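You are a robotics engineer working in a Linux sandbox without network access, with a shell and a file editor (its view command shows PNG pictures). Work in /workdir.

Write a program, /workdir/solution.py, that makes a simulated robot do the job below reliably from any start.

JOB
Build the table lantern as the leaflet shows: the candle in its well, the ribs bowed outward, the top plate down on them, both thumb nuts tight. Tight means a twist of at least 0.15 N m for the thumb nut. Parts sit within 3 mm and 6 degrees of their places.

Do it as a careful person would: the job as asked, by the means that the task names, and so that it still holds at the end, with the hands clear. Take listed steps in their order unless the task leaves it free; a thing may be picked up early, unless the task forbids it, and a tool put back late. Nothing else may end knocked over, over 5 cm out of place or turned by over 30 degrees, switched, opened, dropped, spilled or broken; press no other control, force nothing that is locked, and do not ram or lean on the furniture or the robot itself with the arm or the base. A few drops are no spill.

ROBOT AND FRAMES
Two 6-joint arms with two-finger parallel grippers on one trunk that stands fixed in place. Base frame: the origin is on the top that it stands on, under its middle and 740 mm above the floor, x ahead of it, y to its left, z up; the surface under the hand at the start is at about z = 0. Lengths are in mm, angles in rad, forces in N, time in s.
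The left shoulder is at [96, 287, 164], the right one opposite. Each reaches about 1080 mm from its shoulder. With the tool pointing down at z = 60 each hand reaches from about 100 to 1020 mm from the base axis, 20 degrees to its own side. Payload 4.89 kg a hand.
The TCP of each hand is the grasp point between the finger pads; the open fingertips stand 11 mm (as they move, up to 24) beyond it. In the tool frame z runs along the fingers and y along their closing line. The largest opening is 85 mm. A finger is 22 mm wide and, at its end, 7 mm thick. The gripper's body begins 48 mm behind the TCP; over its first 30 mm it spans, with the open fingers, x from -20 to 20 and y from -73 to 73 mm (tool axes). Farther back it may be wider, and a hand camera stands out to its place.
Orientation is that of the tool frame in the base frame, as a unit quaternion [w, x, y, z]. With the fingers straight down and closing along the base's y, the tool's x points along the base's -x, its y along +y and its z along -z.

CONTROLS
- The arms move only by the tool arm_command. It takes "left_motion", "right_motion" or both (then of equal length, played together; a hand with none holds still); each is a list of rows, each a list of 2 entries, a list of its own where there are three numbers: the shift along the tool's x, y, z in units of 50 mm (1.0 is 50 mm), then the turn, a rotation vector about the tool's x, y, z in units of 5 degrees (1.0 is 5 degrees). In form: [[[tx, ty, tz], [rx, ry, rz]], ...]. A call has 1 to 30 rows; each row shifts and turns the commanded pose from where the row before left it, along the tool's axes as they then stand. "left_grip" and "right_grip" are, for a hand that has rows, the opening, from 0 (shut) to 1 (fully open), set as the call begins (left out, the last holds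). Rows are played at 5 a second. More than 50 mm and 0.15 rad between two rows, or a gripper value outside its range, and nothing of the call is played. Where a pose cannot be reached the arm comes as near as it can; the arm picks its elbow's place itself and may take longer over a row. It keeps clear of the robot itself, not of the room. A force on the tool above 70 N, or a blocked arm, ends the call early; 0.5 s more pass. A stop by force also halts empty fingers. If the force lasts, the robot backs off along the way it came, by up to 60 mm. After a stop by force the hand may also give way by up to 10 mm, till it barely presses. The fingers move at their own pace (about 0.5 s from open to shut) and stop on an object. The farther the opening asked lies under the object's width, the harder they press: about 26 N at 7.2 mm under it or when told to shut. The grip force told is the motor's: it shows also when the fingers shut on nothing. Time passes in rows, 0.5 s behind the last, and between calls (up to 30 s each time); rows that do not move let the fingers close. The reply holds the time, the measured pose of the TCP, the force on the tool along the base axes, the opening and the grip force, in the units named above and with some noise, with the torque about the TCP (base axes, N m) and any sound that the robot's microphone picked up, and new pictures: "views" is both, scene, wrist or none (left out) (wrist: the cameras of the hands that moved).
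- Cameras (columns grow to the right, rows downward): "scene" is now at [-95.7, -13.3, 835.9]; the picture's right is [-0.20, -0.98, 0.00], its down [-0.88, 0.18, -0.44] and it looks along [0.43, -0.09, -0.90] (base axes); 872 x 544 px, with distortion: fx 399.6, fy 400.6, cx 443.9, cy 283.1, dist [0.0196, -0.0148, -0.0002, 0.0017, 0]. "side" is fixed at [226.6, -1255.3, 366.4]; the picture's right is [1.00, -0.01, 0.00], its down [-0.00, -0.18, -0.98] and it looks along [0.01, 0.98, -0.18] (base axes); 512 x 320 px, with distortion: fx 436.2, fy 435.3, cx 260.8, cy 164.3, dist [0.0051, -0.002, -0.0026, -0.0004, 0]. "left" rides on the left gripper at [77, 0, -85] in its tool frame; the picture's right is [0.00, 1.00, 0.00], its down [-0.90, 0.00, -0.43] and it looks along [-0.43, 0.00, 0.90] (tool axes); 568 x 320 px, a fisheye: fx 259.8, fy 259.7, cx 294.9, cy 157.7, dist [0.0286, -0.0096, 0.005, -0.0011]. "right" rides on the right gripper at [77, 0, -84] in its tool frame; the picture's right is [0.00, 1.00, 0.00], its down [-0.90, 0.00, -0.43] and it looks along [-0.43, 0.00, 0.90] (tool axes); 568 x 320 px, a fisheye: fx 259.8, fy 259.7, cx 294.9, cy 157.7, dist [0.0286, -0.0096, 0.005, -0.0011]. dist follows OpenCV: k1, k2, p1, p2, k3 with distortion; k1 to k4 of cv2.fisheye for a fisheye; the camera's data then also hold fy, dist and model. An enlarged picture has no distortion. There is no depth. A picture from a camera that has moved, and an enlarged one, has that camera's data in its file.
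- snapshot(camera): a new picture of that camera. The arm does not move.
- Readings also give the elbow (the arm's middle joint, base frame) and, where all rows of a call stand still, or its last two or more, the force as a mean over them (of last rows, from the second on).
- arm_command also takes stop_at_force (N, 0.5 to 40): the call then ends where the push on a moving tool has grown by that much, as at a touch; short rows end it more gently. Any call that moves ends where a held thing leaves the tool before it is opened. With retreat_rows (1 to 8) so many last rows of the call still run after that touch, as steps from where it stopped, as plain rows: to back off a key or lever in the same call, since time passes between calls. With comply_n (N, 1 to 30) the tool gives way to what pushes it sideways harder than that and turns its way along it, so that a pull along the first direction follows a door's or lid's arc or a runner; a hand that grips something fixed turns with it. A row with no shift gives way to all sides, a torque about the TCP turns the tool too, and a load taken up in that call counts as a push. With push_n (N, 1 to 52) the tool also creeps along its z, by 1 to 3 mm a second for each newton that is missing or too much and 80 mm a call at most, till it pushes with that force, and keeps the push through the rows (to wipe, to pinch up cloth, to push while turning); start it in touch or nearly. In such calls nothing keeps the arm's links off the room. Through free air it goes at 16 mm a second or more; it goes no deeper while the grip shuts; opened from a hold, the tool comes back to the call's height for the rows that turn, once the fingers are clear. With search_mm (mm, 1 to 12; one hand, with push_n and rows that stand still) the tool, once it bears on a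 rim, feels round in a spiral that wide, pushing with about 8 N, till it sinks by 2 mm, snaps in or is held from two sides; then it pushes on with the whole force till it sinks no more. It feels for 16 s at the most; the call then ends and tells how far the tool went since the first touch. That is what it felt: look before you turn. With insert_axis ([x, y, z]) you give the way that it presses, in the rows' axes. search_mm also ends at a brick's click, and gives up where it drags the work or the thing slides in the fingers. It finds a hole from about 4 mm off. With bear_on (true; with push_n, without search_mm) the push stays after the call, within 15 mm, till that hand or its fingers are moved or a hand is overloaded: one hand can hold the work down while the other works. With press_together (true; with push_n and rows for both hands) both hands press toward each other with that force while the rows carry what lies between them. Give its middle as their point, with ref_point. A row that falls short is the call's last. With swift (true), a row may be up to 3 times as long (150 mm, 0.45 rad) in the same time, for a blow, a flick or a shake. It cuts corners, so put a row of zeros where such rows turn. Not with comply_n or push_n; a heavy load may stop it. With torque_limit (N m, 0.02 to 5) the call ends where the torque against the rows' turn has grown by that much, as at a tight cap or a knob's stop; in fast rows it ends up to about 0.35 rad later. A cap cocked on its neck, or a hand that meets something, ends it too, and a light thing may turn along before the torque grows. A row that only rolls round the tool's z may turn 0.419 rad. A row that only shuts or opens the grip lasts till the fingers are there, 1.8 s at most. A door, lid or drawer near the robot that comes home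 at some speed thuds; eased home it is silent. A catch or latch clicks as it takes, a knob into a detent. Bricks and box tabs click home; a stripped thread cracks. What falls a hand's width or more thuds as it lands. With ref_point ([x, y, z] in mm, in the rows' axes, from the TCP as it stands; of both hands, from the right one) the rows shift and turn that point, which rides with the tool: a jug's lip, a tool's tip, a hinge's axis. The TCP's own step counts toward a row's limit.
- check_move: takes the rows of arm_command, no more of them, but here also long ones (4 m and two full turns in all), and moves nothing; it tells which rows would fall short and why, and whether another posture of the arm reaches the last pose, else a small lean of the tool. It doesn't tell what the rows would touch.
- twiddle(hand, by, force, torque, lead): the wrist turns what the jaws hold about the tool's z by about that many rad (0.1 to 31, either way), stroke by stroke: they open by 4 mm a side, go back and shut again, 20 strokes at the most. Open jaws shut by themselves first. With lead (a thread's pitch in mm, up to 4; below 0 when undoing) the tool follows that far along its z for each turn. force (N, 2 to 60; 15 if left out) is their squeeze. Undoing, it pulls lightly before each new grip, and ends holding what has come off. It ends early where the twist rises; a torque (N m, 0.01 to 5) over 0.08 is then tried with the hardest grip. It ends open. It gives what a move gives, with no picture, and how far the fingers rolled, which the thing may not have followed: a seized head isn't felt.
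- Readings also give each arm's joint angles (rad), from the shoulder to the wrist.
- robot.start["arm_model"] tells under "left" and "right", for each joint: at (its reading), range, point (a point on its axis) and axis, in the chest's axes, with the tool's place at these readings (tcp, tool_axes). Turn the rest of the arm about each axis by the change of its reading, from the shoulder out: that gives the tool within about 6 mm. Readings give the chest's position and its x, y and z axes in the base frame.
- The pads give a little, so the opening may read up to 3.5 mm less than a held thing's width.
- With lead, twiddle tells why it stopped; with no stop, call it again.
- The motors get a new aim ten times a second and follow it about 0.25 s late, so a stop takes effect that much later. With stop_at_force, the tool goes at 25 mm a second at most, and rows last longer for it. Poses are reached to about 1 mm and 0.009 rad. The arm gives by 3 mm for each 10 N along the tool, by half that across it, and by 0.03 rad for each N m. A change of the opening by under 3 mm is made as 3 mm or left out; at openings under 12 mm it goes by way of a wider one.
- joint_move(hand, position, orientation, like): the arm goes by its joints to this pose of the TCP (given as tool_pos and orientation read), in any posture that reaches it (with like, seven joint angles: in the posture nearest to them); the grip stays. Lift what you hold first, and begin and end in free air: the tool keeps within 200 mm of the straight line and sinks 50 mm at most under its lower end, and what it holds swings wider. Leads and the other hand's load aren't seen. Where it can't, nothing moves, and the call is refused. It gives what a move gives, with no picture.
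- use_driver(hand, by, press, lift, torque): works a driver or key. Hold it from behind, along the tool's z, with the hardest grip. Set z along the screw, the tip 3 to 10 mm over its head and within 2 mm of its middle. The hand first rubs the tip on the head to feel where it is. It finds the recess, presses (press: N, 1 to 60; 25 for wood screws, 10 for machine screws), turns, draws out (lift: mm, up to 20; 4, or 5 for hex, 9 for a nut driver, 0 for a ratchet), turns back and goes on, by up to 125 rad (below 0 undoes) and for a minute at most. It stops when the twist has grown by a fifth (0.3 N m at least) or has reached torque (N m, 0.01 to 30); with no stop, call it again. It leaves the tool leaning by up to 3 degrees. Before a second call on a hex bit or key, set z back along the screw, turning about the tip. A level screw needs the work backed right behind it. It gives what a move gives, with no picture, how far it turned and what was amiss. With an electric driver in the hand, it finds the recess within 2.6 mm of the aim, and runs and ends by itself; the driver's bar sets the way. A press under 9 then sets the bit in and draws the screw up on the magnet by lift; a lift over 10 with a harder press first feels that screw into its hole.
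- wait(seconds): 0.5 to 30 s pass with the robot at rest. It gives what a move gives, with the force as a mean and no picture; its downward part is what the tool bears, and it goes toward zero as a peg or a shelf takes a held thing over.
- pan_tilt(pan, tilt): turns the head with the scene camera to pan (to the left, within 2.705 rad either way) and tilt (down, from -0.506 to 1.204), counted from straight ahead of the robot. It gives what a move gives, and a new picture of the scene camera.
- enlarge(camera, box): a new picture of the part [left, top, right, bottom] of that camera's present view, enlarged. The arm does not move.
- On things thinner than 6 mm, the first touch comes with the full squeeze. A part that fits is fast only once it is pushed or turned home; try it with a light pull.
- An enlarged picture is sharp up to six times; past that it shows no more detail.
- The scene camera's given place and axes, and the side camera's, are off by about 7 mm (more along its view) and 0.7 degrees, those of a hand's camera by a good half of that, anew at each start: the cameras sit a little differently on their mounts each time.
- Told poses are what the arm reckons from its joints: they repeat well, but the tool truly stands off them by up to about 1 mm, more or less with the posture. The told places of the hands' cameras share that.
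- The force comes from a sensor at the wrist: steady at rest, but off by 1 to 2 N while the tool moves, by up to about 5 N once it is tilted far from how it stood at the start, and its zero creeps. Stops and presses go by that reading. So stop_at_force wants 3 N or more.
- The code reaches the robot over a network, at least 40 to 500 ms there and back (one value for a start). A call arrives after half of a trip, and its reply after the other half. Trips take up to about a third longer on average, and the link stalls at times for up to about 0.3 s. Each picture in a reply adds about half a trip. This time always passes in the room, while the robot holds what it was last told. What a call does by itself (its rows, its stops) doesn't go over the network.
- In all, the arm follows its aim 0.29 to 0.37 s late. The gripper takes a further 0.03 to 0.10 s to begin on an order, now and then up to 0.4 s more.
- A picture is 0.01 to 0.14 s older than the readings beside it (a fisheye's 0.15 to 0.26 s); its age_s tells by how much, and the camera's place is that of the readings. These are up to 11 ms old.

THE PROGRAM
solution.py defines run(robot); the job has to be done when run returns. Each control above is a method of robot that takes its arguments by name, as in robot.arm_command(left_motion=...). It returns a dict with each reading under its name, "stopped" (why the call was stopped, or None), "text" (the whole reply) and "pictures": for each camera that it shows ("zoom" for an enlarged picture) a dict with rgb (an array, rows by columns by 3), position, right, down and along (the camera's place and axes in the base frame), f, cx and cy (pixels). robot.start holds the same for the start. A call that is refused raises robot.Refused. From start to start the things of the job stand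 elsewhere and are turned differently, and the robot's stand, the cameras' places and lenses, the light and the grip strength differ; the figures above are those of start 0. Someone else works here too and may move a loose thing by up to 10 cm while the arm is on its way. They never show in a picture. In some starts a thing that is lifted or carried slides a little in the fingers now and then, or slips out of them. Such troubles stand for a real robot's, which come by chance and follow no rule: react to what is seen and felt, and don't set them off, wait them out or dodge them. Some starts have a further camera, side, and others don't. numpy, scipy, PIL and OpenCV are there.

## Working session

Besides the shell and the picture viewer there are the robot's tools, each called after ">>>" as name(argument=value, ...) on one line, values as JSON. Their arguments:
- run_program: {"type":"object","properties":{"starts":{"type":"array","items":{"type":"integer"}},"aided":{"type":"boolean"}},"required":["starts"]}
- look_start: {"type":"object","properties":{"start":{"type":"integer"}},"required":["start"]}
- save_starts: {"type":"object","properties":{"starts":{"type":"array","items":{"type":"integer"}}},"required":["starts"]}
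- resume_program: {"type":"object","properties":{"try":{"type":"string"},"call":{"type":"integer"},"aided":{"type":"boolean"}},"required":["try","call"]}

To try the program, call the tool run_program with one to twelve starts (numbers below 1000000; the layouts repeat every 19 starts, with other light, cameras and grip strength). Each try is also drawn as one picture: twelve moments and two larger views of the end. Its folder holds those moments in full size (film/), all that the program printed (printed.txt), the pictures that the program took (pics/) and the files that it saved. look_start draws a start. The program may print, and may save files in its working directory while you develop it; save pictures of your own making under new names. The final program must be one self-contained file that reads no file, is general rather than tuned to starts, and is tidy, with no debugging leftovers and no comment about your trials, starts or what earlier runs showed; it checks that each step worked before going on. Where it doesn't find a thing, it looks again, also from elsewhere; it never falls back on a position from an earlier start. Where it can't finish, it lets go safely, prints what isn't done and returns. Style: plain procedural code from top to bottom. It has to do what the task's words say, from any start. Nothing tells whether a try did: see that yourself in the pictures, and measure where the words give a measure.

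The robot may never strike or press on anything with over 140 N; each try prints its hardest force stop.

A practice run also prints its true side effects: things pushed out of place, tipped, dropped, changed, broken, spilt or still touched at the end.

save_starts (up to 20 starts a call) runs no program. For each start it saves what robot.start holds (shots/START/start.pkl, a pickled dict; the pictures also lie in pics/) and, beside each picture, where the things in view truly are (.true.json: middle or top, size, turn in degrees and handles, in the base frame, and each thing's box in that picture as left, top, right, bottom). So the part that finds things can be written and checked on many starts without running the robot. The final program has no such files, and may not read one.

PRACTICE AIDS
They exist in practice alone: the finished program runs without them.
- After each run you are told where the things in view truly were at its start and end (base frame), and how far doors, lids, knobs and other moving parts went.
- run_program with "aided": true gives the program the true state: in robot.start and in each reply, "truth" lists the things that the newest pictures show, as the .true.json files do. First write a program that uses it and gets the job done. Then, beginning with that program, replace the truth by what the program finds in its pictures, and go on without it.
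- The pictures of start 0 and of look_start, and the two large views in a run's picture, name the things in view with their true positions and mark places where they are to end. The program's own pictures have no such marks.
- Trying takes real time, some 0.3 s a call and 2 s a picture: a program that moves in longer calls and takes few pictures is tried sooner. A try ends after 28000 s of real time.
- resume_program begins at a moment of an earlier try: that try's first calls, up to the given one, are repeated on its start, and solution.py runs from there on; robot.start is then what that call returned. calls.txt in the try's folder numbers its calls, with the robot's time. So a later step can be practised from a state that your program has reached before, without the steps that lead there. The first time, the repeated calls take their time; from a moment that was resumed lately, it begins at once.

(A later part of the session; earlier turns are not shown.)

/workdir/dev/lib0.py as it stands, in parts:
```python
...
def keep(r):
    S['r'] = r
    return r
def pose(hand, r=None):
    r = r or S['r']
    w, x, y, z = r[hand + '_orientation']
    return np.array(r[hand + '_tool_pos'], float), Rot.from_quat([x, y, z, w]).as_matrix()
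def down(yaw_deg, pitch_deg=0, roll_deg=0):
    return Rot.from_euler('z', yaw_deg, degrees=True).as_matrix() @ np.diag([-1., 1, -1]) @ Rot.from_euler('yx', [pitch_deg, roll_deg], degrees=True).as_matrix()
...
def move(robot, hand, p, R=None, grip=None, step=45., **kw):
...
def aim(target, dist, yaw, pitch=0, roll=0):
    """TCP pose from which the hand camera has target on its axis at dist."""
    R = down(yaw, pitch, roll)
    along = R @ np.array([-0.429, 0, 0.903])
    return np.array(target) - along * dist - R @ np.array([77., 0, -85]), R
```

View /workdir/tmp/a.png

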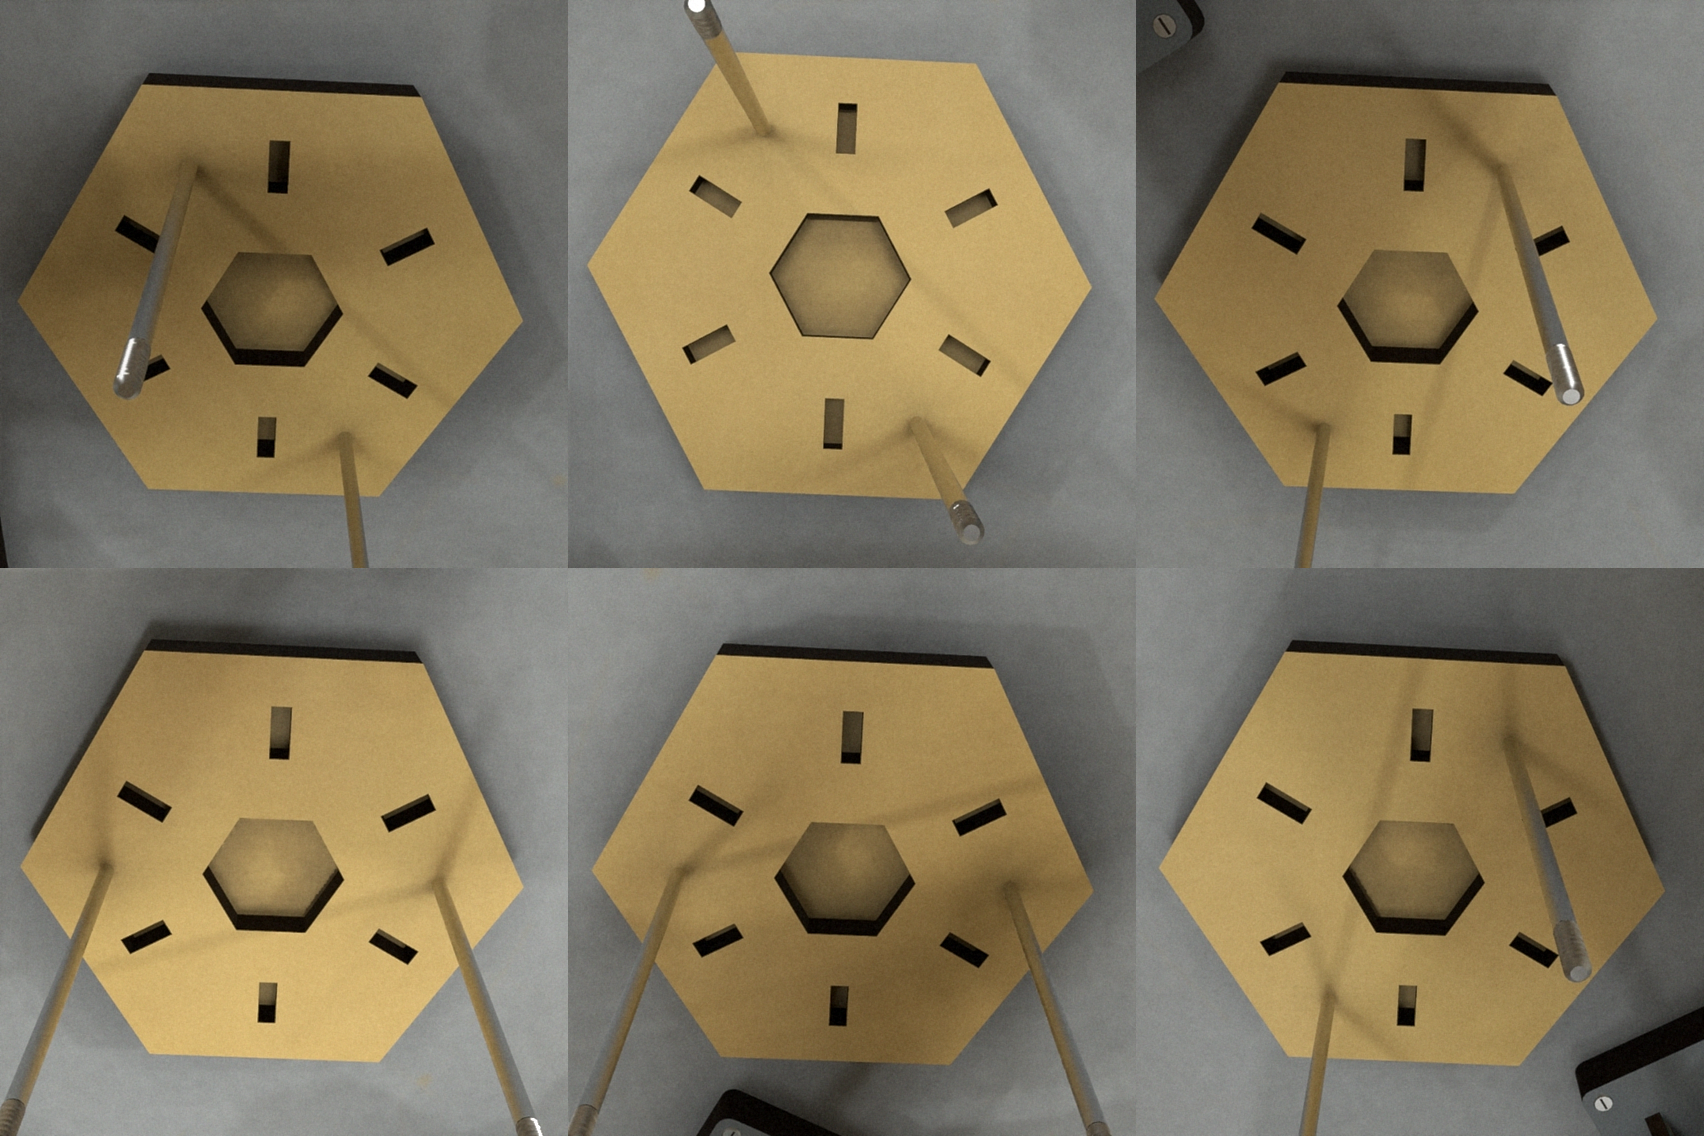

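View /workdir/tmp/b.png

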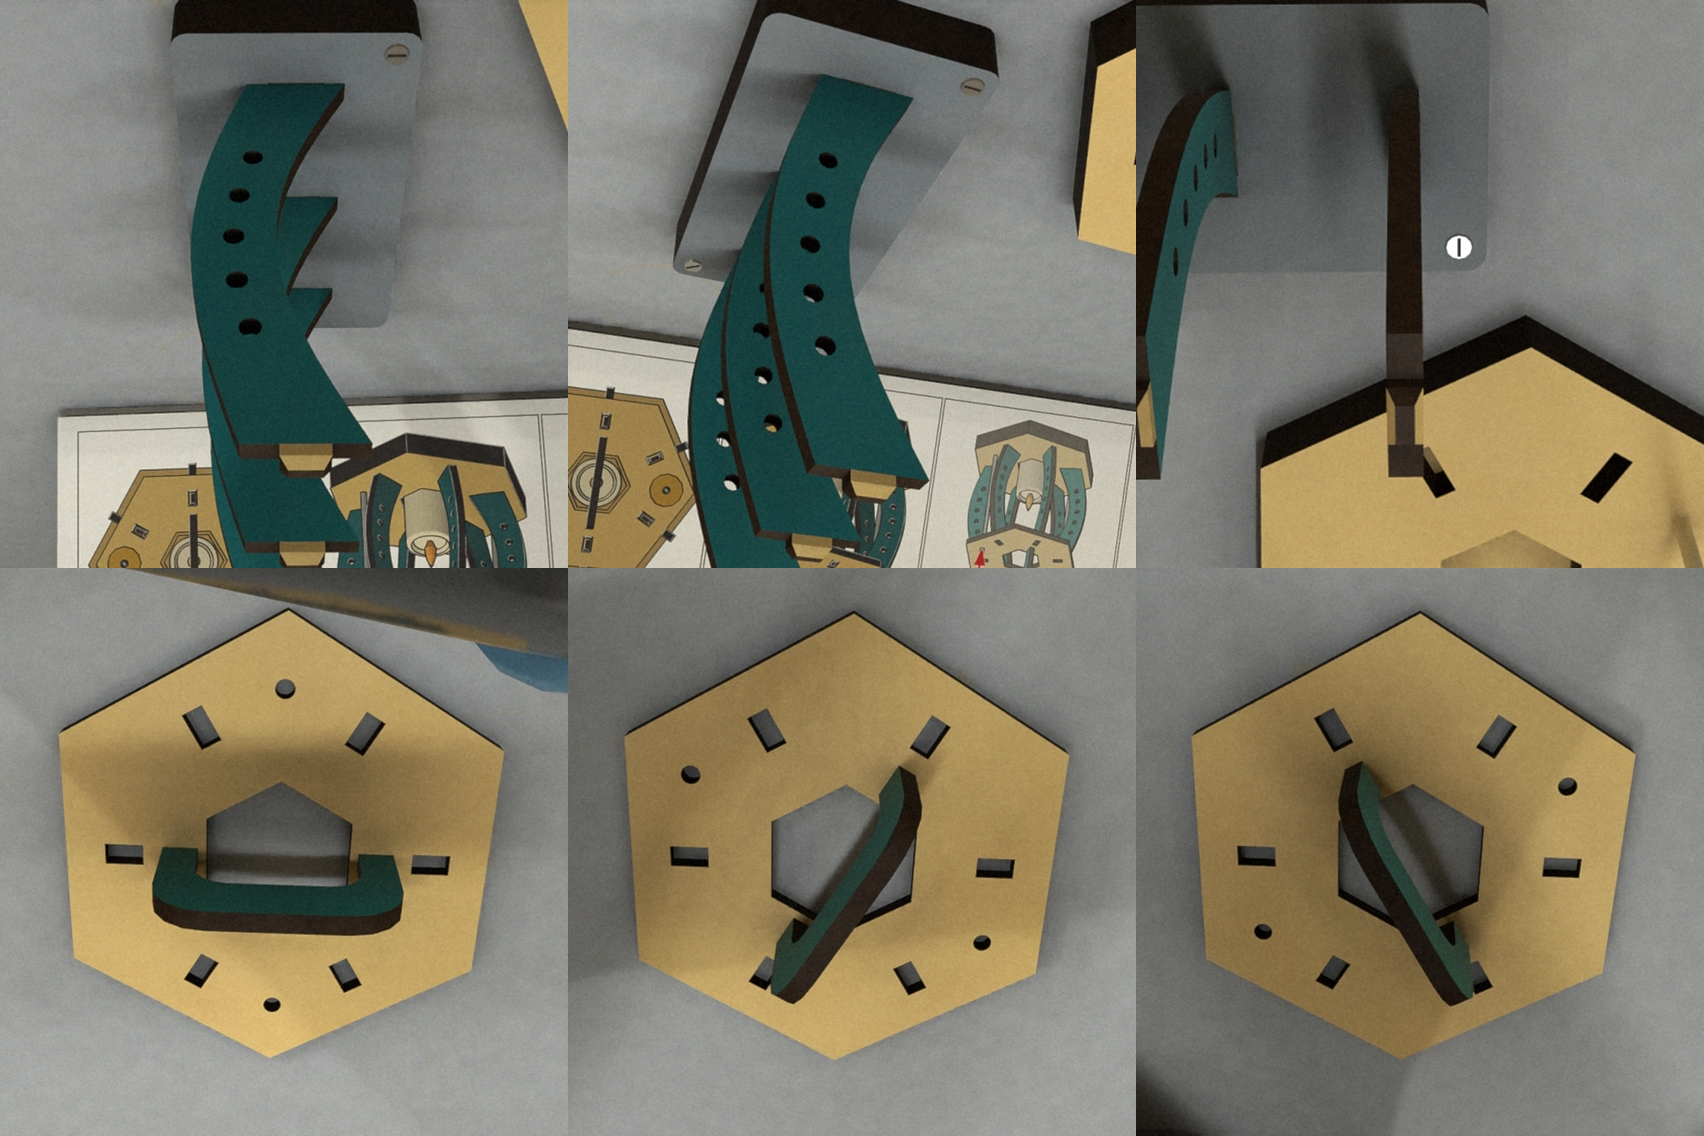

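View /workdir/tmp/c.png

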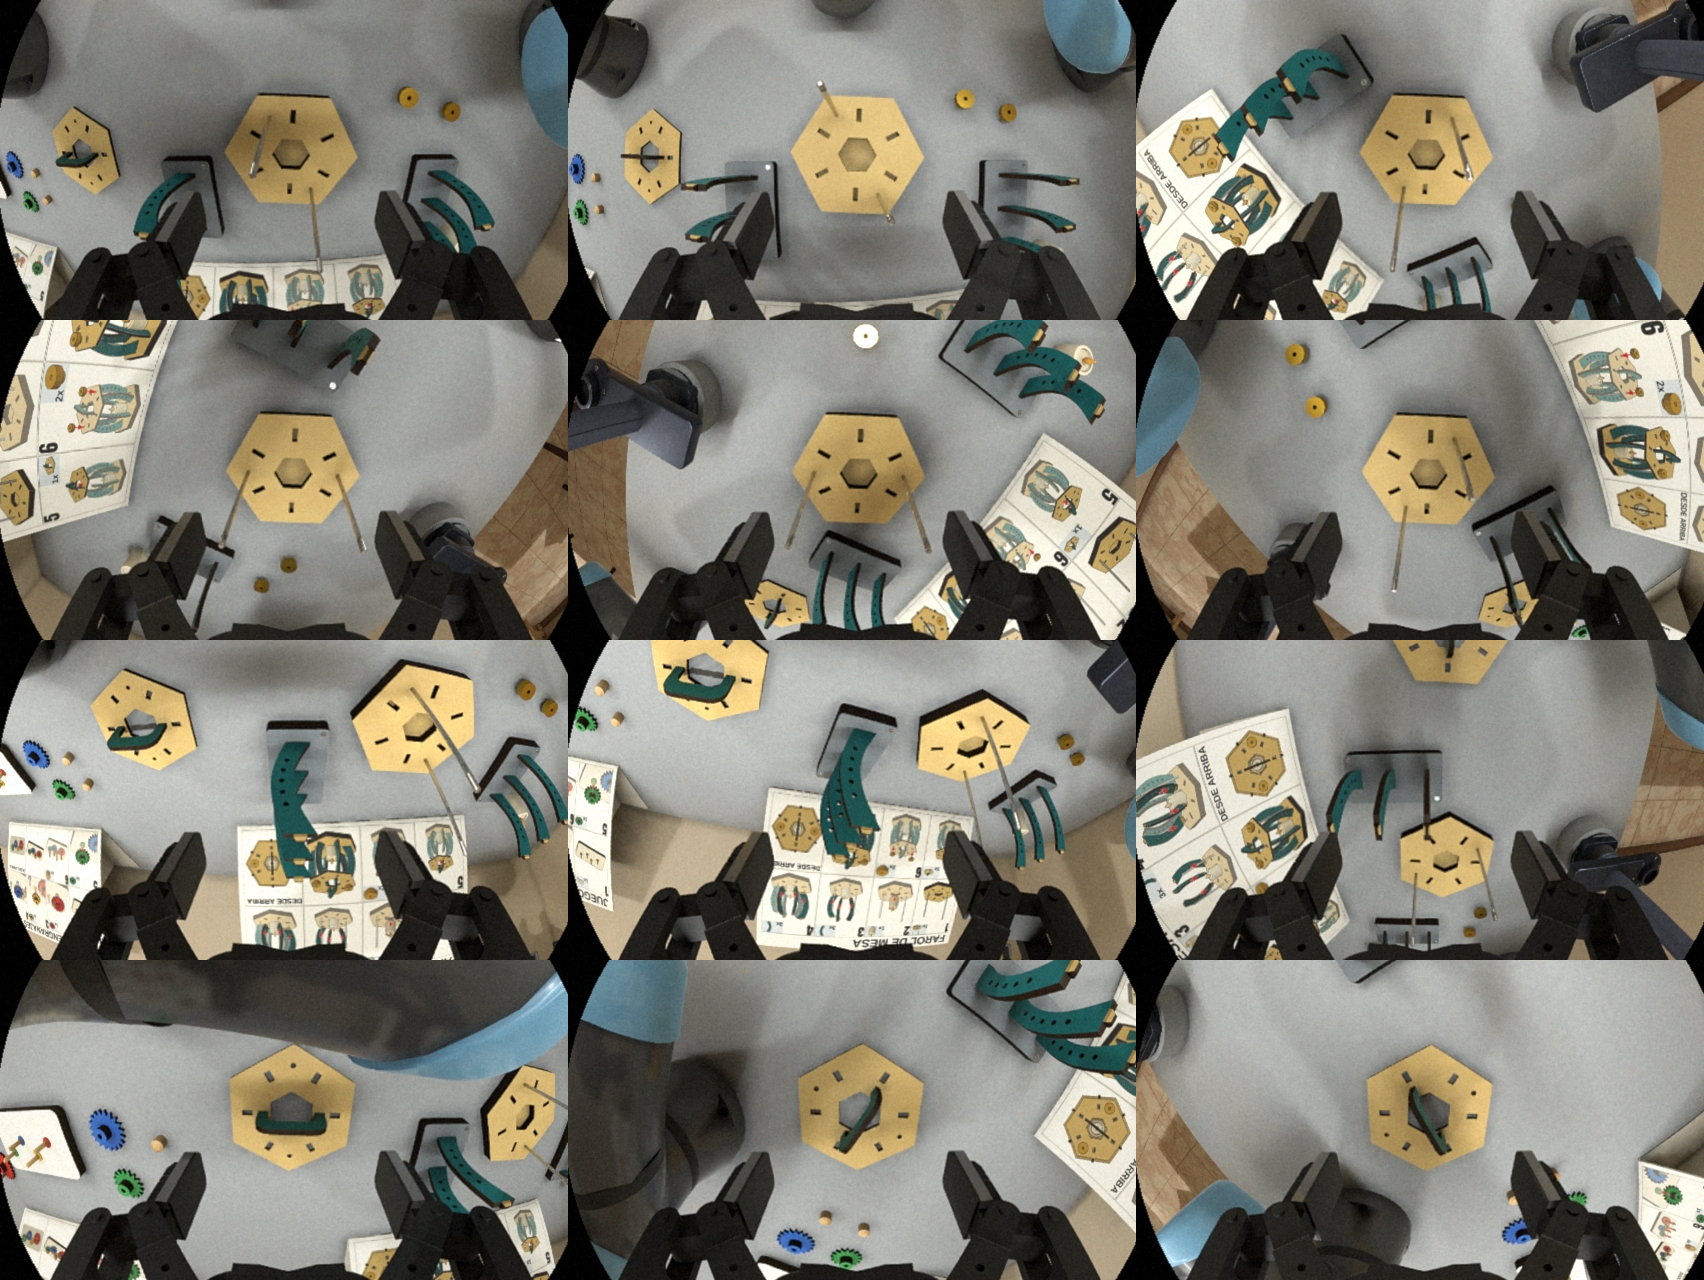

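```bash
cd /workdir; cat > dev/geo1.py <<'EOF'
import sys; sys.path.insert(0,'dev')
from lib0 import *
from scipy.optimize import least_squares
from scipy.ndimage import map_coordinates
for i in range(0,19,3):
    s=pickle.load(open(f'shots/{i}/start.pkl','rb'))
    for h in ('left','right'):
        p,R=pose(h,s); c=s['pictures'][h]
        Rc=np.array([c['right'],c['down'],c['along']]).T
        print(i,h,np.round(R.T@(c['position']-p),2),np.round((R.T@Rc).T.ravel(),4),c['f'],c['cx'],c['cy'],c['rgb'].shape, list(s['pictures']))
L=pickle.load(open('runs/004_start0/log.pkl','rb'))
for l in L:
    p,R=pose('right',l['r']); c=l['cam']
    Rc=np.array([c['right'],c['down'],c['along']]).T
    print(np.round(R.T@(c['position']-p),2),np.round((R.T@Rc).T.ravel(),4))
EOF
python3 dev/geo1.py
```

```text
0 left [ 76.5  -0.1 -84.2] [ 0.0023  1.      0.     -0.9032  0.002  -0.4292 -0.4292  0.001   0.9032] 259.8 294.9 157.7 (320, 568, 3) ['scene', 'right', 'left', 'side']
0 right [ 76.6    0.65 -85.4 ] [ 2.600e-03  1.000e+00  1.000e-04 -9.033e-01  2.400e-03 -4.289e-01
 -4.289e-01  1.000e-03  9.033e-01] 259.8 294.9 157.7 (320, 568, 3) ['scene', 'right', 'left', 'side']
3 left [ 76.6  -0.2 -84.1] [-1.200e-03  1.000e+00  2.000e-04 -9.029e-01 -1.000e-03 -4.299e-01
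 -4.299e-01 -7.000e-04  9.029e-01] 259.8 294.9 157.7 (320, 568, 3) ['scene', 'right', 'left', 'side']
3 right [ 76.7    0.97 -85.6 ] [-1.500e-03  1.000e+00  1.300e-03 -9.024e-01 -7.000e-04 -4.308e-01
 -4.308e-01 -1.800e-03  9.024e-01] 259.8 294.9 157.7 (320, 568, 3) ['scene', 'right', 'left', 'side']
6 left [ 76.37  -0.13 -84.25] [ 0.001   1.      0.0016 -0.9027  0.0017 -0.4301 -0.4301 -0.0011  0.9027] 259.8 294.9 157.7 (320, 568, 3) ['scene', 'right', 'left', 'side']
6 right [ 76.7    0.35 -85.4 ] [ 3.000e-04  1.000e+00  1.100e-03 -9.025e-01  7.000e-04 -4.306e-01
 -4.306e-01 -9.000e-04  9.025e-01] 259.8 294.9 157.7 (320, 568, 3) ['scene', 'right', 'left', 'side']
9 left [ 7.72e+01  8.00e-02 -8.40e+01] [ 4.000e-04  1.000e+00 -1.500e-03 -9.030e-01 -4.000e-04 -4.296e-01
 -4.296e-01  1.400e-03  9.030e-01] 259.8 294.9 157.7 (320, 568, 3) ['scene', 'right', 'left', 'side']
9 right [ 77.1   -0.73 -85.9 ] [-5.000e-04  1.000e+00  0.000e+00 -9.032e-01 -4.000e-04 -4.293e-01
 -4.293e-01 -2.000e-04  9.032e-01] 259.8 294.9 157.7 (320, 568, 3) ['scene', 'right', 'left', 'side']
12 left [ 76.8   -0.53 -84.2 ] [-6.000e-04  1.000e+00  6.000e-04 -9.031e-01 -3.000e-04 -4.294e-01
 -4.294e-01 -8.000e-04  9.031e-01] 259.8 294.9 157.7 (320, 568, 3) ['scene', 'right', 'left', 'side']
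12 right [ 76.23   0.82 -85.35] [ 1.000e-03  1.000e+00  4.000e-04 -9.035e-01  1.100e-03 -4.287e-01
 -4.287e-01  2.000e-04  9.035e-01] 259.8 294.9 157.7 (320, 568, 3) ['scene', 'right', 'left', 'side']
15 left [ 76.6  -0.6 -84.1] [-8.000e-04  1.000e+00 -3.000e-04 -9.021e-01 -1.000e-03 -4.315e-01
 -4.315e-01  0.000e+00  9.021e-01] 259.8 294.9 157.7 (320, 568, 3) ['scene', 'right', 'left', 'side']
15 right [ 76.77   0.65 -85.75] [-7.000e-04  1.000e+00 -0.000e+00 -9.020e-01 -6.000e-04 -4.315e-01
 -4.315e-01 -2.000e-04  9.020e-01] 259.8 294.9 157.7 (320, 568, 3) ['scene', 'right', 'left', 'side']
18 left [ 76.7   0.2 -84.2] [-0.0024  1.      0.0014 -0.903  -0.0015 -0.4297 -0.4297 -0.0022  0.903 ] 259.8 294.9 157.7 (320, 568, 3) ['scene', 'right', 'left', 'side']
18 right [ 77.5  -0.1 -85.7] [-2.600e-03  1.000e+00  8.000e-04 -9.027e-01 -2.000e-03 -4.302e-01
 -4.302e-01 -1.900e-03  9.027e-01] 259.8 294.9 157.7 (320, 568, 3) ['scene', 'right', 'left', 'side']
[ 76.73   0.4  -85.46] [ 0.0028  1.     -0.0036 -0.9038  0.0011 -0.4282 -0.4282  0.0044  0.9037]
[ 76.63   0.3  -85.56] [ 0.0028  1.     -0.0038 -0.9038  0.001  -0.4281 -0.4281  0.0046  0.9037]
[ 76.96   0.51 -85.22] [ 3.000e-04  1.000e+00  4.000e-04 -9.035e-01  4.000e-04 -4.287e-01
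 -4.287e-01 -2.000e-04  9.035e-01]
[ 77.14   0.51 -85.13] [ 2.000e-04  1.000e+00  6.000e-04 -9.033e-01  4.000e-04 -4.292e-01
 -4.292e-01 -4.000e-04  9.033e-01]
[ 76.48  -0.42 -85.43] [ 1.600e-03  9.999e-01 -1.500e-03 -9.028e-01  7.000e-04 -4.302e-01
 -4.302e-01  2.000e-03  9.028e-01]
[ 76.39  -0.37 -85.43] [ 1.100e-03  9.999e-01 -1.700e-03 -9.029e-01  3.000e-04 -4.298e-01
 -4.299e-01  2.100e-03  9.030e-01]
[ 76.81  -0.42 -85.05] [ 4.000e-04  1.000e+00  7.000e-04 -9.028e-01  8.000e-04 -4.302e-01
 -4.301e-01 -5.000e-04  9.028e-01]
[ 76.76  -0.34 -85.05] [ 0.000e+00  1.000e+00  7.000e-04 -9.028e-01  3.000e-04 -4.302e-01
 -4.301e-01 -7.000e-04  9.028e-01]
[ 77.26   0.82 -85.21] [ 1.800e-03  9.999e-01  1.000e-04 -9.035e-01  1.600e-03 -4.288e-01
 -4.288e-01  6.000e-04  9.034e-01]
[ 77.12   0.86 -85.31] [ 2.300e-03  1.000e+00  0.000e+00 -9.035e-01  2.100e-03 -4.287e-01
 -4.287e-01  9.000e-04  9.035e-01]
[ 78.06   0.17 -85.33] [ 8.000e-04  1.000e+00  3.000e-04 -9.026e-01  8.000e-04 -4.304e-01
 -4.305e-01  1.000e-04  9.026e-01]
[ 7.801e+01  8.000e-02 -8.533e+01] [ 1.400e-03  1.000e+00  2.000e-04 -9.026e-01  1.300e-03 -4.304e-01
 -4.305e-01  4.000e-04  9.026e-01]
[ 76.32   0.37 -85.17] [ 0.0016  1.     -0.0012 -0.9035  0.001  -0.4284 -0.4284  0.0018  0.9035]
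[ 76.22   0.37 -85.12] [ 0.0017  1.     -0.0011 -0.9037  0.0012 -0.4281 -0.4281  0.0017  0.9037]
[ 76.39   0.26 -84.93] [ 4.000e-04  9.999e-01 -1.400e-03 -9.032e-01 -2.000e-04 -4.293e-01
 -4.293e-01  1.400e-03  9.032e-01]
[ 76.36   0.36 -84.91] [ 2.000e-04  1.000e+00 -1.200e-03 -9.033e-01 -3.000e-04 -4.289e-01
 -4.290e-01  1.100e-03  9.033e-01]
[ 77.02  -0.78 -85.24] [ 2.200e-03  1.000e+00  0.000e+00 -9.026e-01  2.000e-03 -4.306e-01
 -4.306e-01  9.000e-04  9.026e-01]
[ 77.02  -0.68 -85.24] [ 1.600e-03  1.000e+00  4.000e-04 -9.026e-01  1.600e-03 -4.307e-01
 -4.307e-01  4.000e-04  9.026e-01]
[ 76.73   0.7  -85.75] [ 1.000e-04  1.000e+00  3.400e-03 -9.044e-01  1.500e-03 -4.268e-01
 -4.268e-01 -3.100e-03  9.044e-01]
[ 76.73   0.7  -85.85] [ 0.      1.      0.0038 -0.9044  0.0016 -0.4269 -0.4269 -0.0034  0.9044]
[ 77.65   0.38 -85.17] [ 1.900e-03  1.000e+00 -3.000e-04 -9.028e-01  1.600e-03 -4.299e-01
 -4.298e-01  1.100e-03  9.028e-01]
[ 77.7    0.3  -85.17] [ 2.200e-03  1.000e+00 -3.000e-04 -9.028e-01  1.900e-03 -4.299e-01
 -4.299e-01  1.200e-03  9.028e-01]
[ 78.02  -0.23 -84.87] [ 1.100e-03  1.000e+00 -1.000e-04 -9.028e-01  1.000e-03 -4.300e-01
 -4.301e-01  5.000e-04  9.029e-01]
[ 77.97  -0.32 -84.87] [ 1.5000e-03  1.0001e+00 -2.0000e-04 -9.0280e-01  1.3000e-03 -4.2990e-01
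 -4.3000e-01  8.0000e-04  9.0290e-01]
```

```bash
cd /workdir; cat > dev/geo1.py <<'EOF'
import sys; sys.path.insert(0,'dev')
from lib0 import *
np.set_printoptions(suppress=True, linewidth=160)
L=pickle.load(open('runs/004_start0/log.pkl','rb'))
cmd=[aim([242,20,18],310,y,p) for y,p in ((0, 0), (0, 25), (60, 0), (120, 0), (-60, 0), (-120,0))]
for i,l in enumerate(L[:12]):
    p,R=cmd[i//2]; c=l['cam']
    q,Q=pose('right',l['r'])
    Rc=np.array([c['right'],c['down'],c['along']]).T
    print(np.round(R.T@(c['position']-p),2),np.round((R.T@Rc).T.ravel(),4), np.round(R.T@(q-p),2))
EOF
python3 dev/geo1.py
cat > dev/e2.py <<'EOF'
def rel(r, c, hand):
    p, R = pose(hand, r)
    Rc = np.array([c['right'], c['down'], c['along']]).T
    return np.round(R.T @ (c['position'] - p), 2), np.round((R.T @ Rc).T.ravel(), 4)
def run(robot):
    np.set_printoptions(suppress=True, linewidth=160)
    keep(robot.start)
    move(robot, 'right', [400, -126, 330])
    for p, yaw in (([242, 20, 230], 0), ([242, 20, 230], 90), ([242, 20, 230], 0), ([300, -100, 230], -90), ([242, 20, 230], 0)):
        r = move(robot, 'right', p, down(yaw), views='wrist')
        c = r['pictures']['right']
        print('  with move', rel(r, c, 'right'), c['position'], r['right_tool_pos'])
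        for k in range(2):
            s = robot.snapshot(camera='right')
            if k == 0 and yaw == 90: print(s.keys(), s['text'])
            print('  snap', s['pictures']['right']['position'])
            r = keep(robot.wait(seconds=0.5))
            print('  wait', r['right_tool_pos'], r['right_orientation'], rel(r, s['pictures']['right'], 'right'))
        for k in range(3):
            r = move(robot, 'right', p, down(yaw))
        r = keep(robot.arm_command(right_motion=[[[0, 0, 0], [0, 0, 0]]] * 2, views='wrist'))
        print('  zero', r['right_tool_pos'], r['right_orientation'], rel(r, r['pictures']['right'], 'right'))
    for k in range(6):
        r = keep(robot.arm_command(right_motion=[[[0.004, 0, 0], [0, 0, 0]]]))
        print('  small', r['right_tool_pos'], r['right_orientation'])
    print(robot.check_move(right_motion=[[[0, 0, -1], [0, 0, 0]], [[3, -8, 0], [0, 0, 0]], [[0, 0, 3], [0, 0, 0]], [[0, 0, 0], [0, 0, 50]]]))
EOF
cat dev/lib0.py dev/e2.py > solution.py
```

```text
[ 77.51   0.2  -85.97] [ 0.0008  1.      0.0004 -0.9029  0.001  -0.43   -0.43   -0.0001  0.9029] [ 0.61 -0.7  -0.67]
[ 77.41   0.1  -86.07] [ 0.0008  1.      0.0002 -0.9029  0.0009 -0.4299 -0.4299  0.0001  0.9029] [ 0.61 -0.7  -0.67]
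[ 76.43   0.8  -85.26] [ 0.0031  1.     -0.0031 -0.904   0.0015 -0.4276 -0.4276  0.0041  0.904 ] [-0.43  0.8   0.05]
[ 76.61   0.8  -85.17] [ 0.003   1.     -0.0029 -0.9038  0.0015 -0.4281 -0.4281  0.0039  0.9038] [-0.43  0.8   0.05]
[ 76.28  -0.5  -85.67] [ 0.0033  0.9999 -0.0028 -0.9054  0.0017 -0.4246 -0.4246  0.0039  0.9054] [0.34 0.16 0.23]
[ 76.19  -0.45 -85.67] [ 0.0029  0.9999 -0.003  -0.9055  0.0014 -0.4242 -0.4243  0.004   0.9056] [0.34 0.16 0.23]
[ 76.88  -0.54 -84.87] [ 0.0004  1.      0.0042 -0.9019  0.0022 -0.432  -0.4319 -0.0037  0.9019] [-0.1  -0.41  0.03]
[ 76.83  -0.45 -84.87] [ 0.      1.      0.0042 -0.9019  0.0018 -0.432  -0.4319 -0.0039  0.9019] [-0.1  -0.41  0.03]
[ 77.78   0.1  -84.77] [ 0.0045  0.9999 -0.0021 -0.9     0.0031 -0.436  -0.4359  0.0039  0.9   ] [-0.15 -0.32 -0.17]
[ 77.65   0.14 -84.87] [ 0.005   1.     -0.0022 -0.9001  0.0035 -0.4359 -0.4359  0.0041  0.9001] [-0.15 -0.32 -0.17]
[ 78.48   0.31 -85.07] [ 0.0053  1.      0.005  -0.9008  0.0069 -0.4342 -0.4343 -0.0022  0.9008] [ 0.06  0.09 -0.07]
[ 78.43   0.22 -85.07] [ 0.0059  0.9999  0.0049 -0.9008  0.0074 -0.4342 -0.4342 -0.0019  0.9008] [ 0.06  0.09 -0.07]
```

>>> run_program(starts=[0], aided=true)

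```text
start 0: the program ran to its end; ended at 75 s after 53 calls; force stops 0; side effects: none; picture: runs/005_start0/film.png
truly, at the start (base frame, mm): lantern base middle [242.0, 20.0, 78.0], turned -153.0 degrees; electric candle middle [393.0, 296.0, 35.0], turned 33.0 degrees; lantern rib middle [270.0, 226.0, 75.0], turned 90.0 degrees; lantern rib middle [315.0, 226.0, 75.0], turned 90.0 degrees; lantern rib middle [360.0, 226.0, 75.0], turned 90.0 degrees; lantern rib middle [270.0, -127.0, 75.0], turned -90.0 degrees; lantern rib middle [315.0, -127.0, 75.0], turned -90.0 degrees; lantern rib middle [360.0, -127.0, 75.0], turned -90.0 degrees; top plate middle [242.0, -310.0, 24.0], turned 177.0 degrees; thumb nut middle [170.0, 161.0, 8.0], turned -126.0 degrees; thumb nut middle [184.0, 228.0, 8.0], turned -90.0 degrees; leaflet middle [543.0, -7.0, 133.0], turned -87.0 degrees
truly, at the end (base frame, mm): lantern base middle [242.0, 20.0, 78.0], turned -153.0 degrees; electric candle middle [393.0, 296.0, 35.0], turned 33.0 degrees; lantern rib middle [270.0, 226.0, 75.0], turned 90.0 degrees; lantern rib middle [315.0, 226.0, 75.0], turned 90.0 degrees; lantern rib middle [360.0, 226.0, 75.0], turned 90.0 degrees; lantern rib middle [270.0, -127.0, 75.0], turned -90.0 degrees; lantern rib middle [315.0, -127.0, 75.0], turned -90.0 degrees; lantern rib middle [360.0, -127.0, 75.0], turned -90.0 degrees; top plate middle [242.0, -310.0, 24.0], turned 177.0 degrees; thumb nut middle [170.0, 161.0, 8.0], turned -126.0 degrees; thumb nut middle [184.0, 228.0, 8.0], turned -90.0 degrees; leaflet middle [543.0, -7.0, 133.0], turned -87.0 degrees
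rray([ 0.0014,  1.    , -0.0005, -0.9033,  0.0011, -0.4293, -0.4293,  0.0011,  0.9032]))
  small [242.1, 20.1, 230.0] [0.001, 0.002, 1.0, -0.003]
  small [242.1, 20.1, 230.0] [0.001, 0.002, 1.0, -0.003]
  small [241.1, 20.0, 230.2] [0.001, 0.002, 1.0, -0.003]
  small [241.1, 20.0, 230.2] [0.001, 0.002, 1.0, -0.003]
  small [241.2, 20.0, 230.2] [0.001, 0.002, 1.0, -0.003]
  small [241.1, 20.0, 230.2] [0.001, 0.002, 1.0, -0.003]
{'stopped': None, 'text': "right hand would fall short: row 2, 3, 4 (row 2: the arm can't take that pose from this posture; short by 83.0 mm and 0.0 rad; no clear posture reaches the last pose from here)", 'right hand would fall short': "row 2, 3, 4 (row 2: the arm can't take that pose from this posture; short by 83.0 mm and 0.0 rad; no clear posture reaches the last pose from here)", 'truth': [{'name': 'lantern base', 'centre': [242.0, 20.0, 78.0], 'size': [164.0, 142.0, 156.0], 'yaw': -153.0, 'tilt': 0, 'foot_top_z': [0.0, 156.0]}, {'name': 'electric candle', 'centre': [393.0, 296.0, 35.0], 'size': [38.0, 38.0, 69.0], 'yaw': 33.0, 'tilt': 0, 'foot_top_z': [0.0, 69.0]}, {'name': 'lantern rib', 'centre': [270.0, 226.0, 75.0], 'size': [41.0, 6.0, 137.0], 'yaw': 90.0, 'tilt': 0, 'foot_top_z': [7.0, 144.0]}, {'name': 'lantern rib', 'centre': [315.0, 226.0, 75.0], 'size': [41.0, 6.0, 137.0], 'yaw': 90.0, 'tilt': 0, 'foot_top_z': [7.0, 144.0]}, {'name': 'lantern rib', 'centre': [360.0, 226.0, 75.0], 'size': [41.0, 6.0, 137.0], 'yaw': 90.0, 'tilt': 0, 'foot_top_z': [7.0, 144.0]}, {'name': 'lantern rib', 'centre': [270.0, -127.0, 75.0], 'size': [41.0, 6.0, 137.0], 'yaw': -90.0, 'tilt': 0, 'foot_top_z': [7.0, 144.0]}, {'name': 'lantern rib', 'centre': [315.0, -127.0, 75.0], 'size': [41.0, 6.0, 137.0], 'yaw': -90.0, 'tilt': 0, 'foot_top_z': [7.0, 144.0]}, {'name':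 'lantern rib', 'centre': [360.0, -127.0, 75.0], 'size': [41.0, 6.0, 137.0], 'yaw': -90.0, 'tilt': 0, 'foot_top_z': [7.0, 144.0]}, {'name': 'top plate', 'centre': [242.0, -310.0, 24.0], 'size': [152.0, 132.0, 48.0], 'yaw': 177.0, 'tilt': 0, 'foot_top_z': [0.0, 48.0]}, {'name': 'thumb nut', 'centre': [170.0, 161.0, 8.0], 'size': [26.0, 26.0, 15.0], 'yaw': -126.0, 'tilt': 0, 'foot_top_z': [0.0, 15.0]}, {'name': 'thumb nut', 'centre': [184.0, 228.0, 8.0], 'size': [26.0, 26.0, 15.0], 'yaw': -90.0, 'tilt': 0, 'foot_top_z': [0.0, 15.0]}, {'name': 'leaflet', 'centre': [543.0, -7.0, 133.0], 'size': [420.0, 193.0, 265.0], 'yaw': -87.0, 'tilt': 0, 'foot_top_z': [0.0, 265.0]}], 'pictures': {}}
```

```bash
cd /workdir; cat $(ls -d runs/* | tail -1)/printed.txt
```

```text
move right [ 400 -126  330] err [ 0.2 -0.2  0. ] [-0.   -0.11  0.  ] F [-0.3, -0.1, -0.1] w 85.2 None 1.7
move right [242  20 230] err [-0.8 -0.4  0.7] [-0.23 -0.11 -0.11] F [0.0, 0.1, -0.7] w 85.2 None 4.0
  with move (array([ 76.93,   0.41, -85.16]), array([ 0.0027,  1.    , -0.0013, -0.9031,  0.0019, -0.4295, -0.4295,  0.0023,  0.9031])) [164.1  20.5 315.7] [241.2, 19.6, 230.7]
  snap [164.6  20.3 315.9]
  wait [241.4, 19.5, 230.8] [0.0, 0.001, 1.0, -0.001] (array([ 76.8 ,   0.48, -85.1 ]), array([ 0.0025,  1.    , -0.0016, -0.9028,  0.0015, -0.4301, -0.4301,  0.0027,  0.9028]))
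  snap [164.6  20.3 315.9]
  wait [241.4, 19.5, 230.8] [0.0, 0.001, 1.0, -0.001] (array([ 76.8 ,   0.48, -85.1 ]), array([ 0.0026,  1.    , -0.0014, -0.9028,  0.0017, -0.4301, -0.4301,  0.0025,  0.9028]))
move right [242  20 230] err [-0.5  0.7 -0.4] [-0.11  0.    0.  ] F [0.3, 0.0, -0.6] w 85.2 None 9.5
move right [242  20 230] err [ 0.4 -0.5  0.6] [ 0.    0.   -0.11] F [0.3, -0.1, -0.4] w 85.2 None 10.8
move right [242  20 230] err [ 0.6 -0.2 -0.6] [-0.11  0.    0.46] F [0.1, -0.1, 0.0] w 85.2 None 12.1
  zero [242.6, 19.8, 229.4] [0.0, -0.004, 1.0, -0.001] (array([ 77.  ,   0.45, -85.2 ]), array([ 0.0013,  1.    , -0.0013, -0.9028,  0.0005, -0.4299, -0.4299,  0.0017,  0.9028]))
move right [242  20 230] err [-0.7  0.5  0.9] [0.08 0.41 0.  ] F [0.3, -0.2, -0.6] w 85.2 None 17.2
  with move (array([ 77.48,  -0.8 , -85.32]), array([ 0.0017,  1.    , -0.0006, -0.9021,  0.0013, -0.4315, -0.4315,  0.0013,  0.9021])) [242.7 -57.1 316.1] [241.3, 20.5, 230.9]
dict_keys(['stopped', 'text', 'taken', 'truth', 'pictures']) taken
  snap [242.6 -57.1 316.1]
  wait [241.4, 20.5, 230.9] [-0.002, -0.707, 0.707, 0.003] (array([ 77.48,  -0.6 , -85.32]), array([ 0.001 ,  1.    , -0.0006, -0.9022,  0.0007, -0.4315, -0.4315,  0.0009,  0.9021]))
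  snap [242.6 -57.1 316.1]
  wait [241.4, 20.5, 230.9] [-0.002, -0.706, 0.708, 0.003] (array([ 77.48,  -0.82, -85.32]), array([ 0.0035,  1.    , -0.0006, -0.9021,  0.0029, -0.4315, -0.4315,  0.002 ,  0.9021]))
move right [242  20 230] err [ 0.4 -0.3  0. ] [ 0.49 -0.16  0.  ] F [0.1, 0.1, -0.6] w 85.2 None 22.6
move right [242  20 230] err [ 0.6 -0.1 -0.2] [-0.32  0.    0.  ] F [-0.2, -0.3, -0.6] w 85.2 None 23.9
move right [242  20 230] err [-0.7  0.   0. ] [ 0.24 -0.08  0.  ] F [0.2, -0.2, -0.7] w 85.2 None 25.2
  zero [241.3, 20.0, 229.9] [-0.002, 0.707, -0.707, -0.001] (array([ 76.64,  -0.62, -85.23]), array([ 0.0007,  1.    ,  0.0002, -0.9026,  0.0007, -0.4304, -0.4304,  0.0001,  0.9026]))
move right [242  20 230] err [0.1 0.  0. ] [-0.11 -0.11  0.  ] F [-0.1, -0.3, -0.4] w 85.2 None 30.3
  with move (array([ 76.83,   0.43, -85.25]), array([ 0.0022,  1.    , -0.0011, -0.9026,  0.0015, -0.4305, -0.4305,  0.002 ,  0.9026])) [165.1  20.6 315.1] [242.1, 20.0, 230.0]
  snap [165.1  20.5 315.2]
  wait [242.1, 20.0, 230.0] [0.001, -0.001, 1.0, -0.001] (array([ 76.83,   0.48, -85.35]), array([ 0.001 ,  1.    , -0.0013, -0.9026,  0.0003, -0.4305, -0.4305,  0.0016,  0.9026]))
  snap [165.1  20.5 315.2]
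  wait [242.1, 20.0, 230.0] [0.001, -0.001, 1.0, -0.001] (array([ 76.83,   0.48, -85.35]), array([ 0.0013,  1.    , -0.0013, -0.9026,  0.0006, -0.4306, -0.4306,  0.0018,  0.9026]))
move right [242  20 230] err [0.1 0.  0. ] [-0.11 -0.11  0.11] F [0.0, -0.4, -0.9] w 85.2 None 35.7
move right [242  20 230] err [0.1 0.1 0. ] [ 0.    0.23 -0.34] F [-0.1, -0.1, -0.5] w 85.2 None 37.0
move right [242  20 230] err [0.1 0.1 0. ] [ 0.    0.23 -0.23] F [-0.1, -0.3, -0.8] w 85.2 None 38.2
  zero [242.1, 20.1, 230.0] [-0.002, 0.002, 1.0, 0.0] (array([ 76.94,   0.29, -85.39]), array([ 0.0017,  1.    , -0.0007, -0.9024,  0.0013, -0.4309, -0.4309,  0.0013,  0.9024]))
move right [ 300 -100  230] err [ 0.1  0.2 -0.2] [ 0.24 -0.4   0.08] F [-0.2, 0.0, -1.1] w 85.2 None 43.4
  with move (array([ 77.96,   0.91, -85.37]), array([ 0.0023,  1.    ,  0.0008, -0.9023,  0.0024, -0.4311, -0.4311,  0.0003,  0.9023])) [300.3 -22.2 315.5] [300.1, -99.8, 229.8]
  snap [300.  -22.  315.5]
  wait [300.0, -99.7, 229.9] [0.002, 0.706, 0.708, 0.003] (array([ 77.82,   0.82, -85.49]), array([ 0.0019,  1.    ,  0.0002, -0.9031,  0.0018, -0.4294, -0.4294,  0.0006,  0.9031]))
  snap [300.  -22.  315.5]
  wait [300.0, -99.7, 229.9] [0.002, 0.706, 0.708, 0.003] (array([ 77.82,   0.82, -85.49]), array([ 0.0022,  1.    ,  0.0003, -0.9032,  0.0021, -0.4293, -0.4293,  0.0006,  0.9031]))
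move right [ 300 -100  230] err [0.1 0.3 0. ] [0.24 0.08 0.16] F [-0.2, 0.2, -0.8] w 85.2 None 49.0
move right [ 300 -100  230] err [ 0.2  0.3 -0.1] [-0.32  0.16  0.16] F [-0.2, 0.5, -0.4] w 85.2 None 50.3
move right [ 300 -100  230] err [ 0.1 -0.6 -0.1] [ 0.24  0.08 -0.32] F [0.0, 0.8, -1.2] w 85.2 None 51.7
  zero [300.1, -100.6, 230.0] [-0.002, 0.709, 0.705, 0.001] (array([ 77.97,   0.54, -85.27]), array([ 0.002 ,  1.    ,  0.0002, -0.9028,  0.0018, -0.4301, -0.4301,  0.0006,  0.9028]))
move right [242  20 230] err [ 0.2  0.  -0.1] [-0.34 -0.11  0.34] F [-0.1, -0.6, -0.9] w 85.2 None 56.9
  with move (array([ 77.03,   0.45, -85.56]), array([ 0.0012,  1.    ,  0.001 , -0.9031,  0.0015, -0.4293, -0.4293, -0.0005,  0.9031])) [165.   20.5 315.3] [242.2, 20.0, 229.9]
  snap [164.9  20.5 315.5]
  wait [242.1, 20.0, 230.0] [0.001, -0.003, 1.0, -0.003] (array([ 77.03,   0.45, -85.66]), array([ 0.0005,  1.    , -0.0002, -0.9033,  0.0004, -0.429 , -0.4291,  0.0004,  0.9033]))
  snap [164.9  20.5 315.5]
  wait [242.1, 20.0, 230.0] [0.001, -0.003, 1.0, -0.003] (array([ 77.03,   0.45, -85.66]), array([ 0.0003,  1.    , -0.0002, -0.9033,  0.0002, -0.429 , -0.4291,  0.0002,  0.9033]))
move right [242  20 230] err [0.  0.  0.1] [ 0.23 -0.23 -0.23] F [0.1, -0.7, -0.7] w 85.2 None 62.5
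move right [242  20 230] err [0.1 0.  0. ] [0.34 0.34 0.34] F [0.1, -0.4, -0.1] w 85.2 None 63.8
move right [242  20 230] err [ 0.2  0.  -0.1] [-0.34 -0.11 -0.23] F [0.3, 0.1, 0.0] w 85.2 None 65.0
  zero [242.1, 20.1, 230.0] [0.001, 0.002, 1.0, -0.003] (array([ 76.53,   0.18, -85.56]), array([ 0.0014,  1.    , -0.0005, -0.9033,  0.0011, -0.4293, -0.4293,  0.0011,  0.9032]))
  small [242.1, 20.1, 230.0] [0.001, 0.002, 1.0, -0.003]
  small [242.1, 20.1, 230.0] [0.001, 0.002, 1.0, -0.003]
  small [241.1, 20.0, 230.2] [0.001, 0.002, 1.0, -0.003]
  small [241.1, 20.0, 230.2] [0.001, 0.002, 1.0, -0.003]
  small [241.2, 20.0, 230.2] [0.001, 0.002, 1.0, -0.003]
  small [241.1, 20.0, 230.2] [0.001, 0.002, 1.0, -0.003]
{'stopped': None, 'text': "right hand would fall short: row 2, 3, 4 (row 2: the arm can't take that pose from this posture; short by 83.0 mm and 0.0 rad; no clear posture reaches the last pose from here)", 'right hand would fall short': "row 2, 3, 4 (row 2: the arm can't take that pose from this posture; short by 83.0 mm and 0.0 rad; no clear posture reaches the last pose from here)", 'truth': [{'name': 'lantern base', 'centre': [242.0, 20.0, 78.0], 'size': [164.0, 142.0, 156.0], 'yaw': -153.0, 'tilt': 0, 'foot_top_z': [0.0, 156.0]}, {'name': 'electric candle', 'centre': [393.0, 296.0, 35.0], 'size': [38.0, 38.0, 69.0], 'yaw': 33.0, 'tilt': 0, 'foot_top_z': [0.0, 69.0]}, {'name': 'lantern rib', 'centre': [270.0, 226.0, 75.0], 'size': [41.0, 6.0, 137.0], 'yaw': 90.0, 'tilt': 0, 'foot_top_z': [7.0, 144.0]}, {'name': 'lantern rib', 'centre': [315.0, 226.0, 75.0], 'size': [41.0, 6.0, 137.0], 'yaw': 90.0, 'tilt': 0, 'foot_top_z': [7.0, 144.0]}, {'name': 'lantern rib', 'centre': [360.0, 226.0, 75.0], 'size': [41.0, 6.0, 137.0], 'yaw': 90.0, 'tilt': 0, 'foot_top_z': [7.0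, 144.0]}, {'name': 'lantern rib', 'centre': [270.0, -127.0, 75.0], 'size': [41.0, 6.0, 137.0], 'yaw': -90.0, 'tilt': 0, 'foot_top_z': [7.0, 144.0]}, {'name': 'lantern rib', 'centre': [315.0, -127.0, 75.0], 'size': [41.0, 6.0, 137.0], 'yaw': -90.0, 'tilt': 0, 'foot_top_z': [7.0, 144.0]}, {'name': 'lantern rib', 'centre': [360.0, -127.0, 75.0], 'size': [41.0, 6.0, 137.0], 'yaw': -90.0, 'tilt': 0, 'foot_top_z': [7.0, 144.0]}, {'name': 'top plate', 'centre': [242.0, -310.0, 24.0], 'size': [152.0, 132.0, 48.0], 'yaw': 177.0, 'tilt': 0, 'foot_top_z': [0.0, 48.0]}, {'name': 'thumb nut', 'centre': [170.0, 161.0, 8.0], 'size': [26.0, 26.0, 15.0], 'yaw': -126.0, 'tilt': 0, 'foot_top_z': [0.0, 15.0]}, {'name': 'thumb nut', 'centre': [184.0, 228.0, 8.0], 'size': [26.0, 26.0, 15.0], 'yaw': -90.0, 'tilt': 0, 'foot_top_z': [0.0, 15.0]}, {'name': 'leaflet', 'centre': [543.0, -7.0, 133.0], 'size': [420.0, 193.0, 265.0], 'yaw': -87.0, 'tilt': 0, 'foot_top_z': [0.0, 265.0]}], 'pictures': {}}
```

```bash
cd /workdir; cat > dev/e3.py <<'EOF'
def run(robot):
    np.set_printoptions(suppress=True, linewidth=160)
    keep(robot.start)
    move(robot, 'right', [400, -126, 330])
    move(robot, 'right', [242, 20, 260], down(0))
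    p0, R0 = pose('right')
    cp, cr = np.zeros(3), np.zeros(3)
    def go(tag, t, w, n=1, **kw):
        r = keep(robot.arm_command(right_motion=[[list(np.array(t) / 50 / n), list(np.array(w) / 5 / n)]] * n, **kw))
        p, R = pose('right')
        cp[:] += t; cr[:] += w
        a, b = R0.T @ (p - p0), np.degrees(Rot.from_matrix(R0.T @ R).as_rotvec())
        print(tag, 'cmd', cp.round(2), cr.round(2), 'err', (a - cp).round(2), (b - cr).round(2), r['clock'])
    for k in range(14): go('x.2', [0.2, 0, 0], [0, 0, 0])
    for k in range(8): go('-x.2', [-0.2, 0, 0], [0, 0, 0])
    for k in range(12): go('rx.1', [0, 0, 0], [0.1, 0, 0])
    for k in range(6): go('-rx.2', [0, 0, 0], [-0.2, 0, 0])
    for k in range(6): go('y2', [0, 2, 0], [0, 0, 0])
    for k in range(6): go('z3', [0, 0, 3], [0, 0, 0])
    for k in range(4): go('z-10/5', [0, 0, -10], [0, 0, 0], 5)
    for k in range(4): go('z10 saf', [0, 0, 10], [0, 0, 0], 5, stop_at_force=5)
    for k in range(4): go('y-20', [0, -20, 0], [0, 0, 0], 1)
    for k in range(3): go('zero', [0, 0, 0], [0, 0, 0], 1)
    for k in range(3): go('comply', [0, 0, -2], [0, 0, 0], 2, comply_n=5)
EOF
cat dev/lib0.py dev/e3.py > solution.py
```

```text
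(no output)
```

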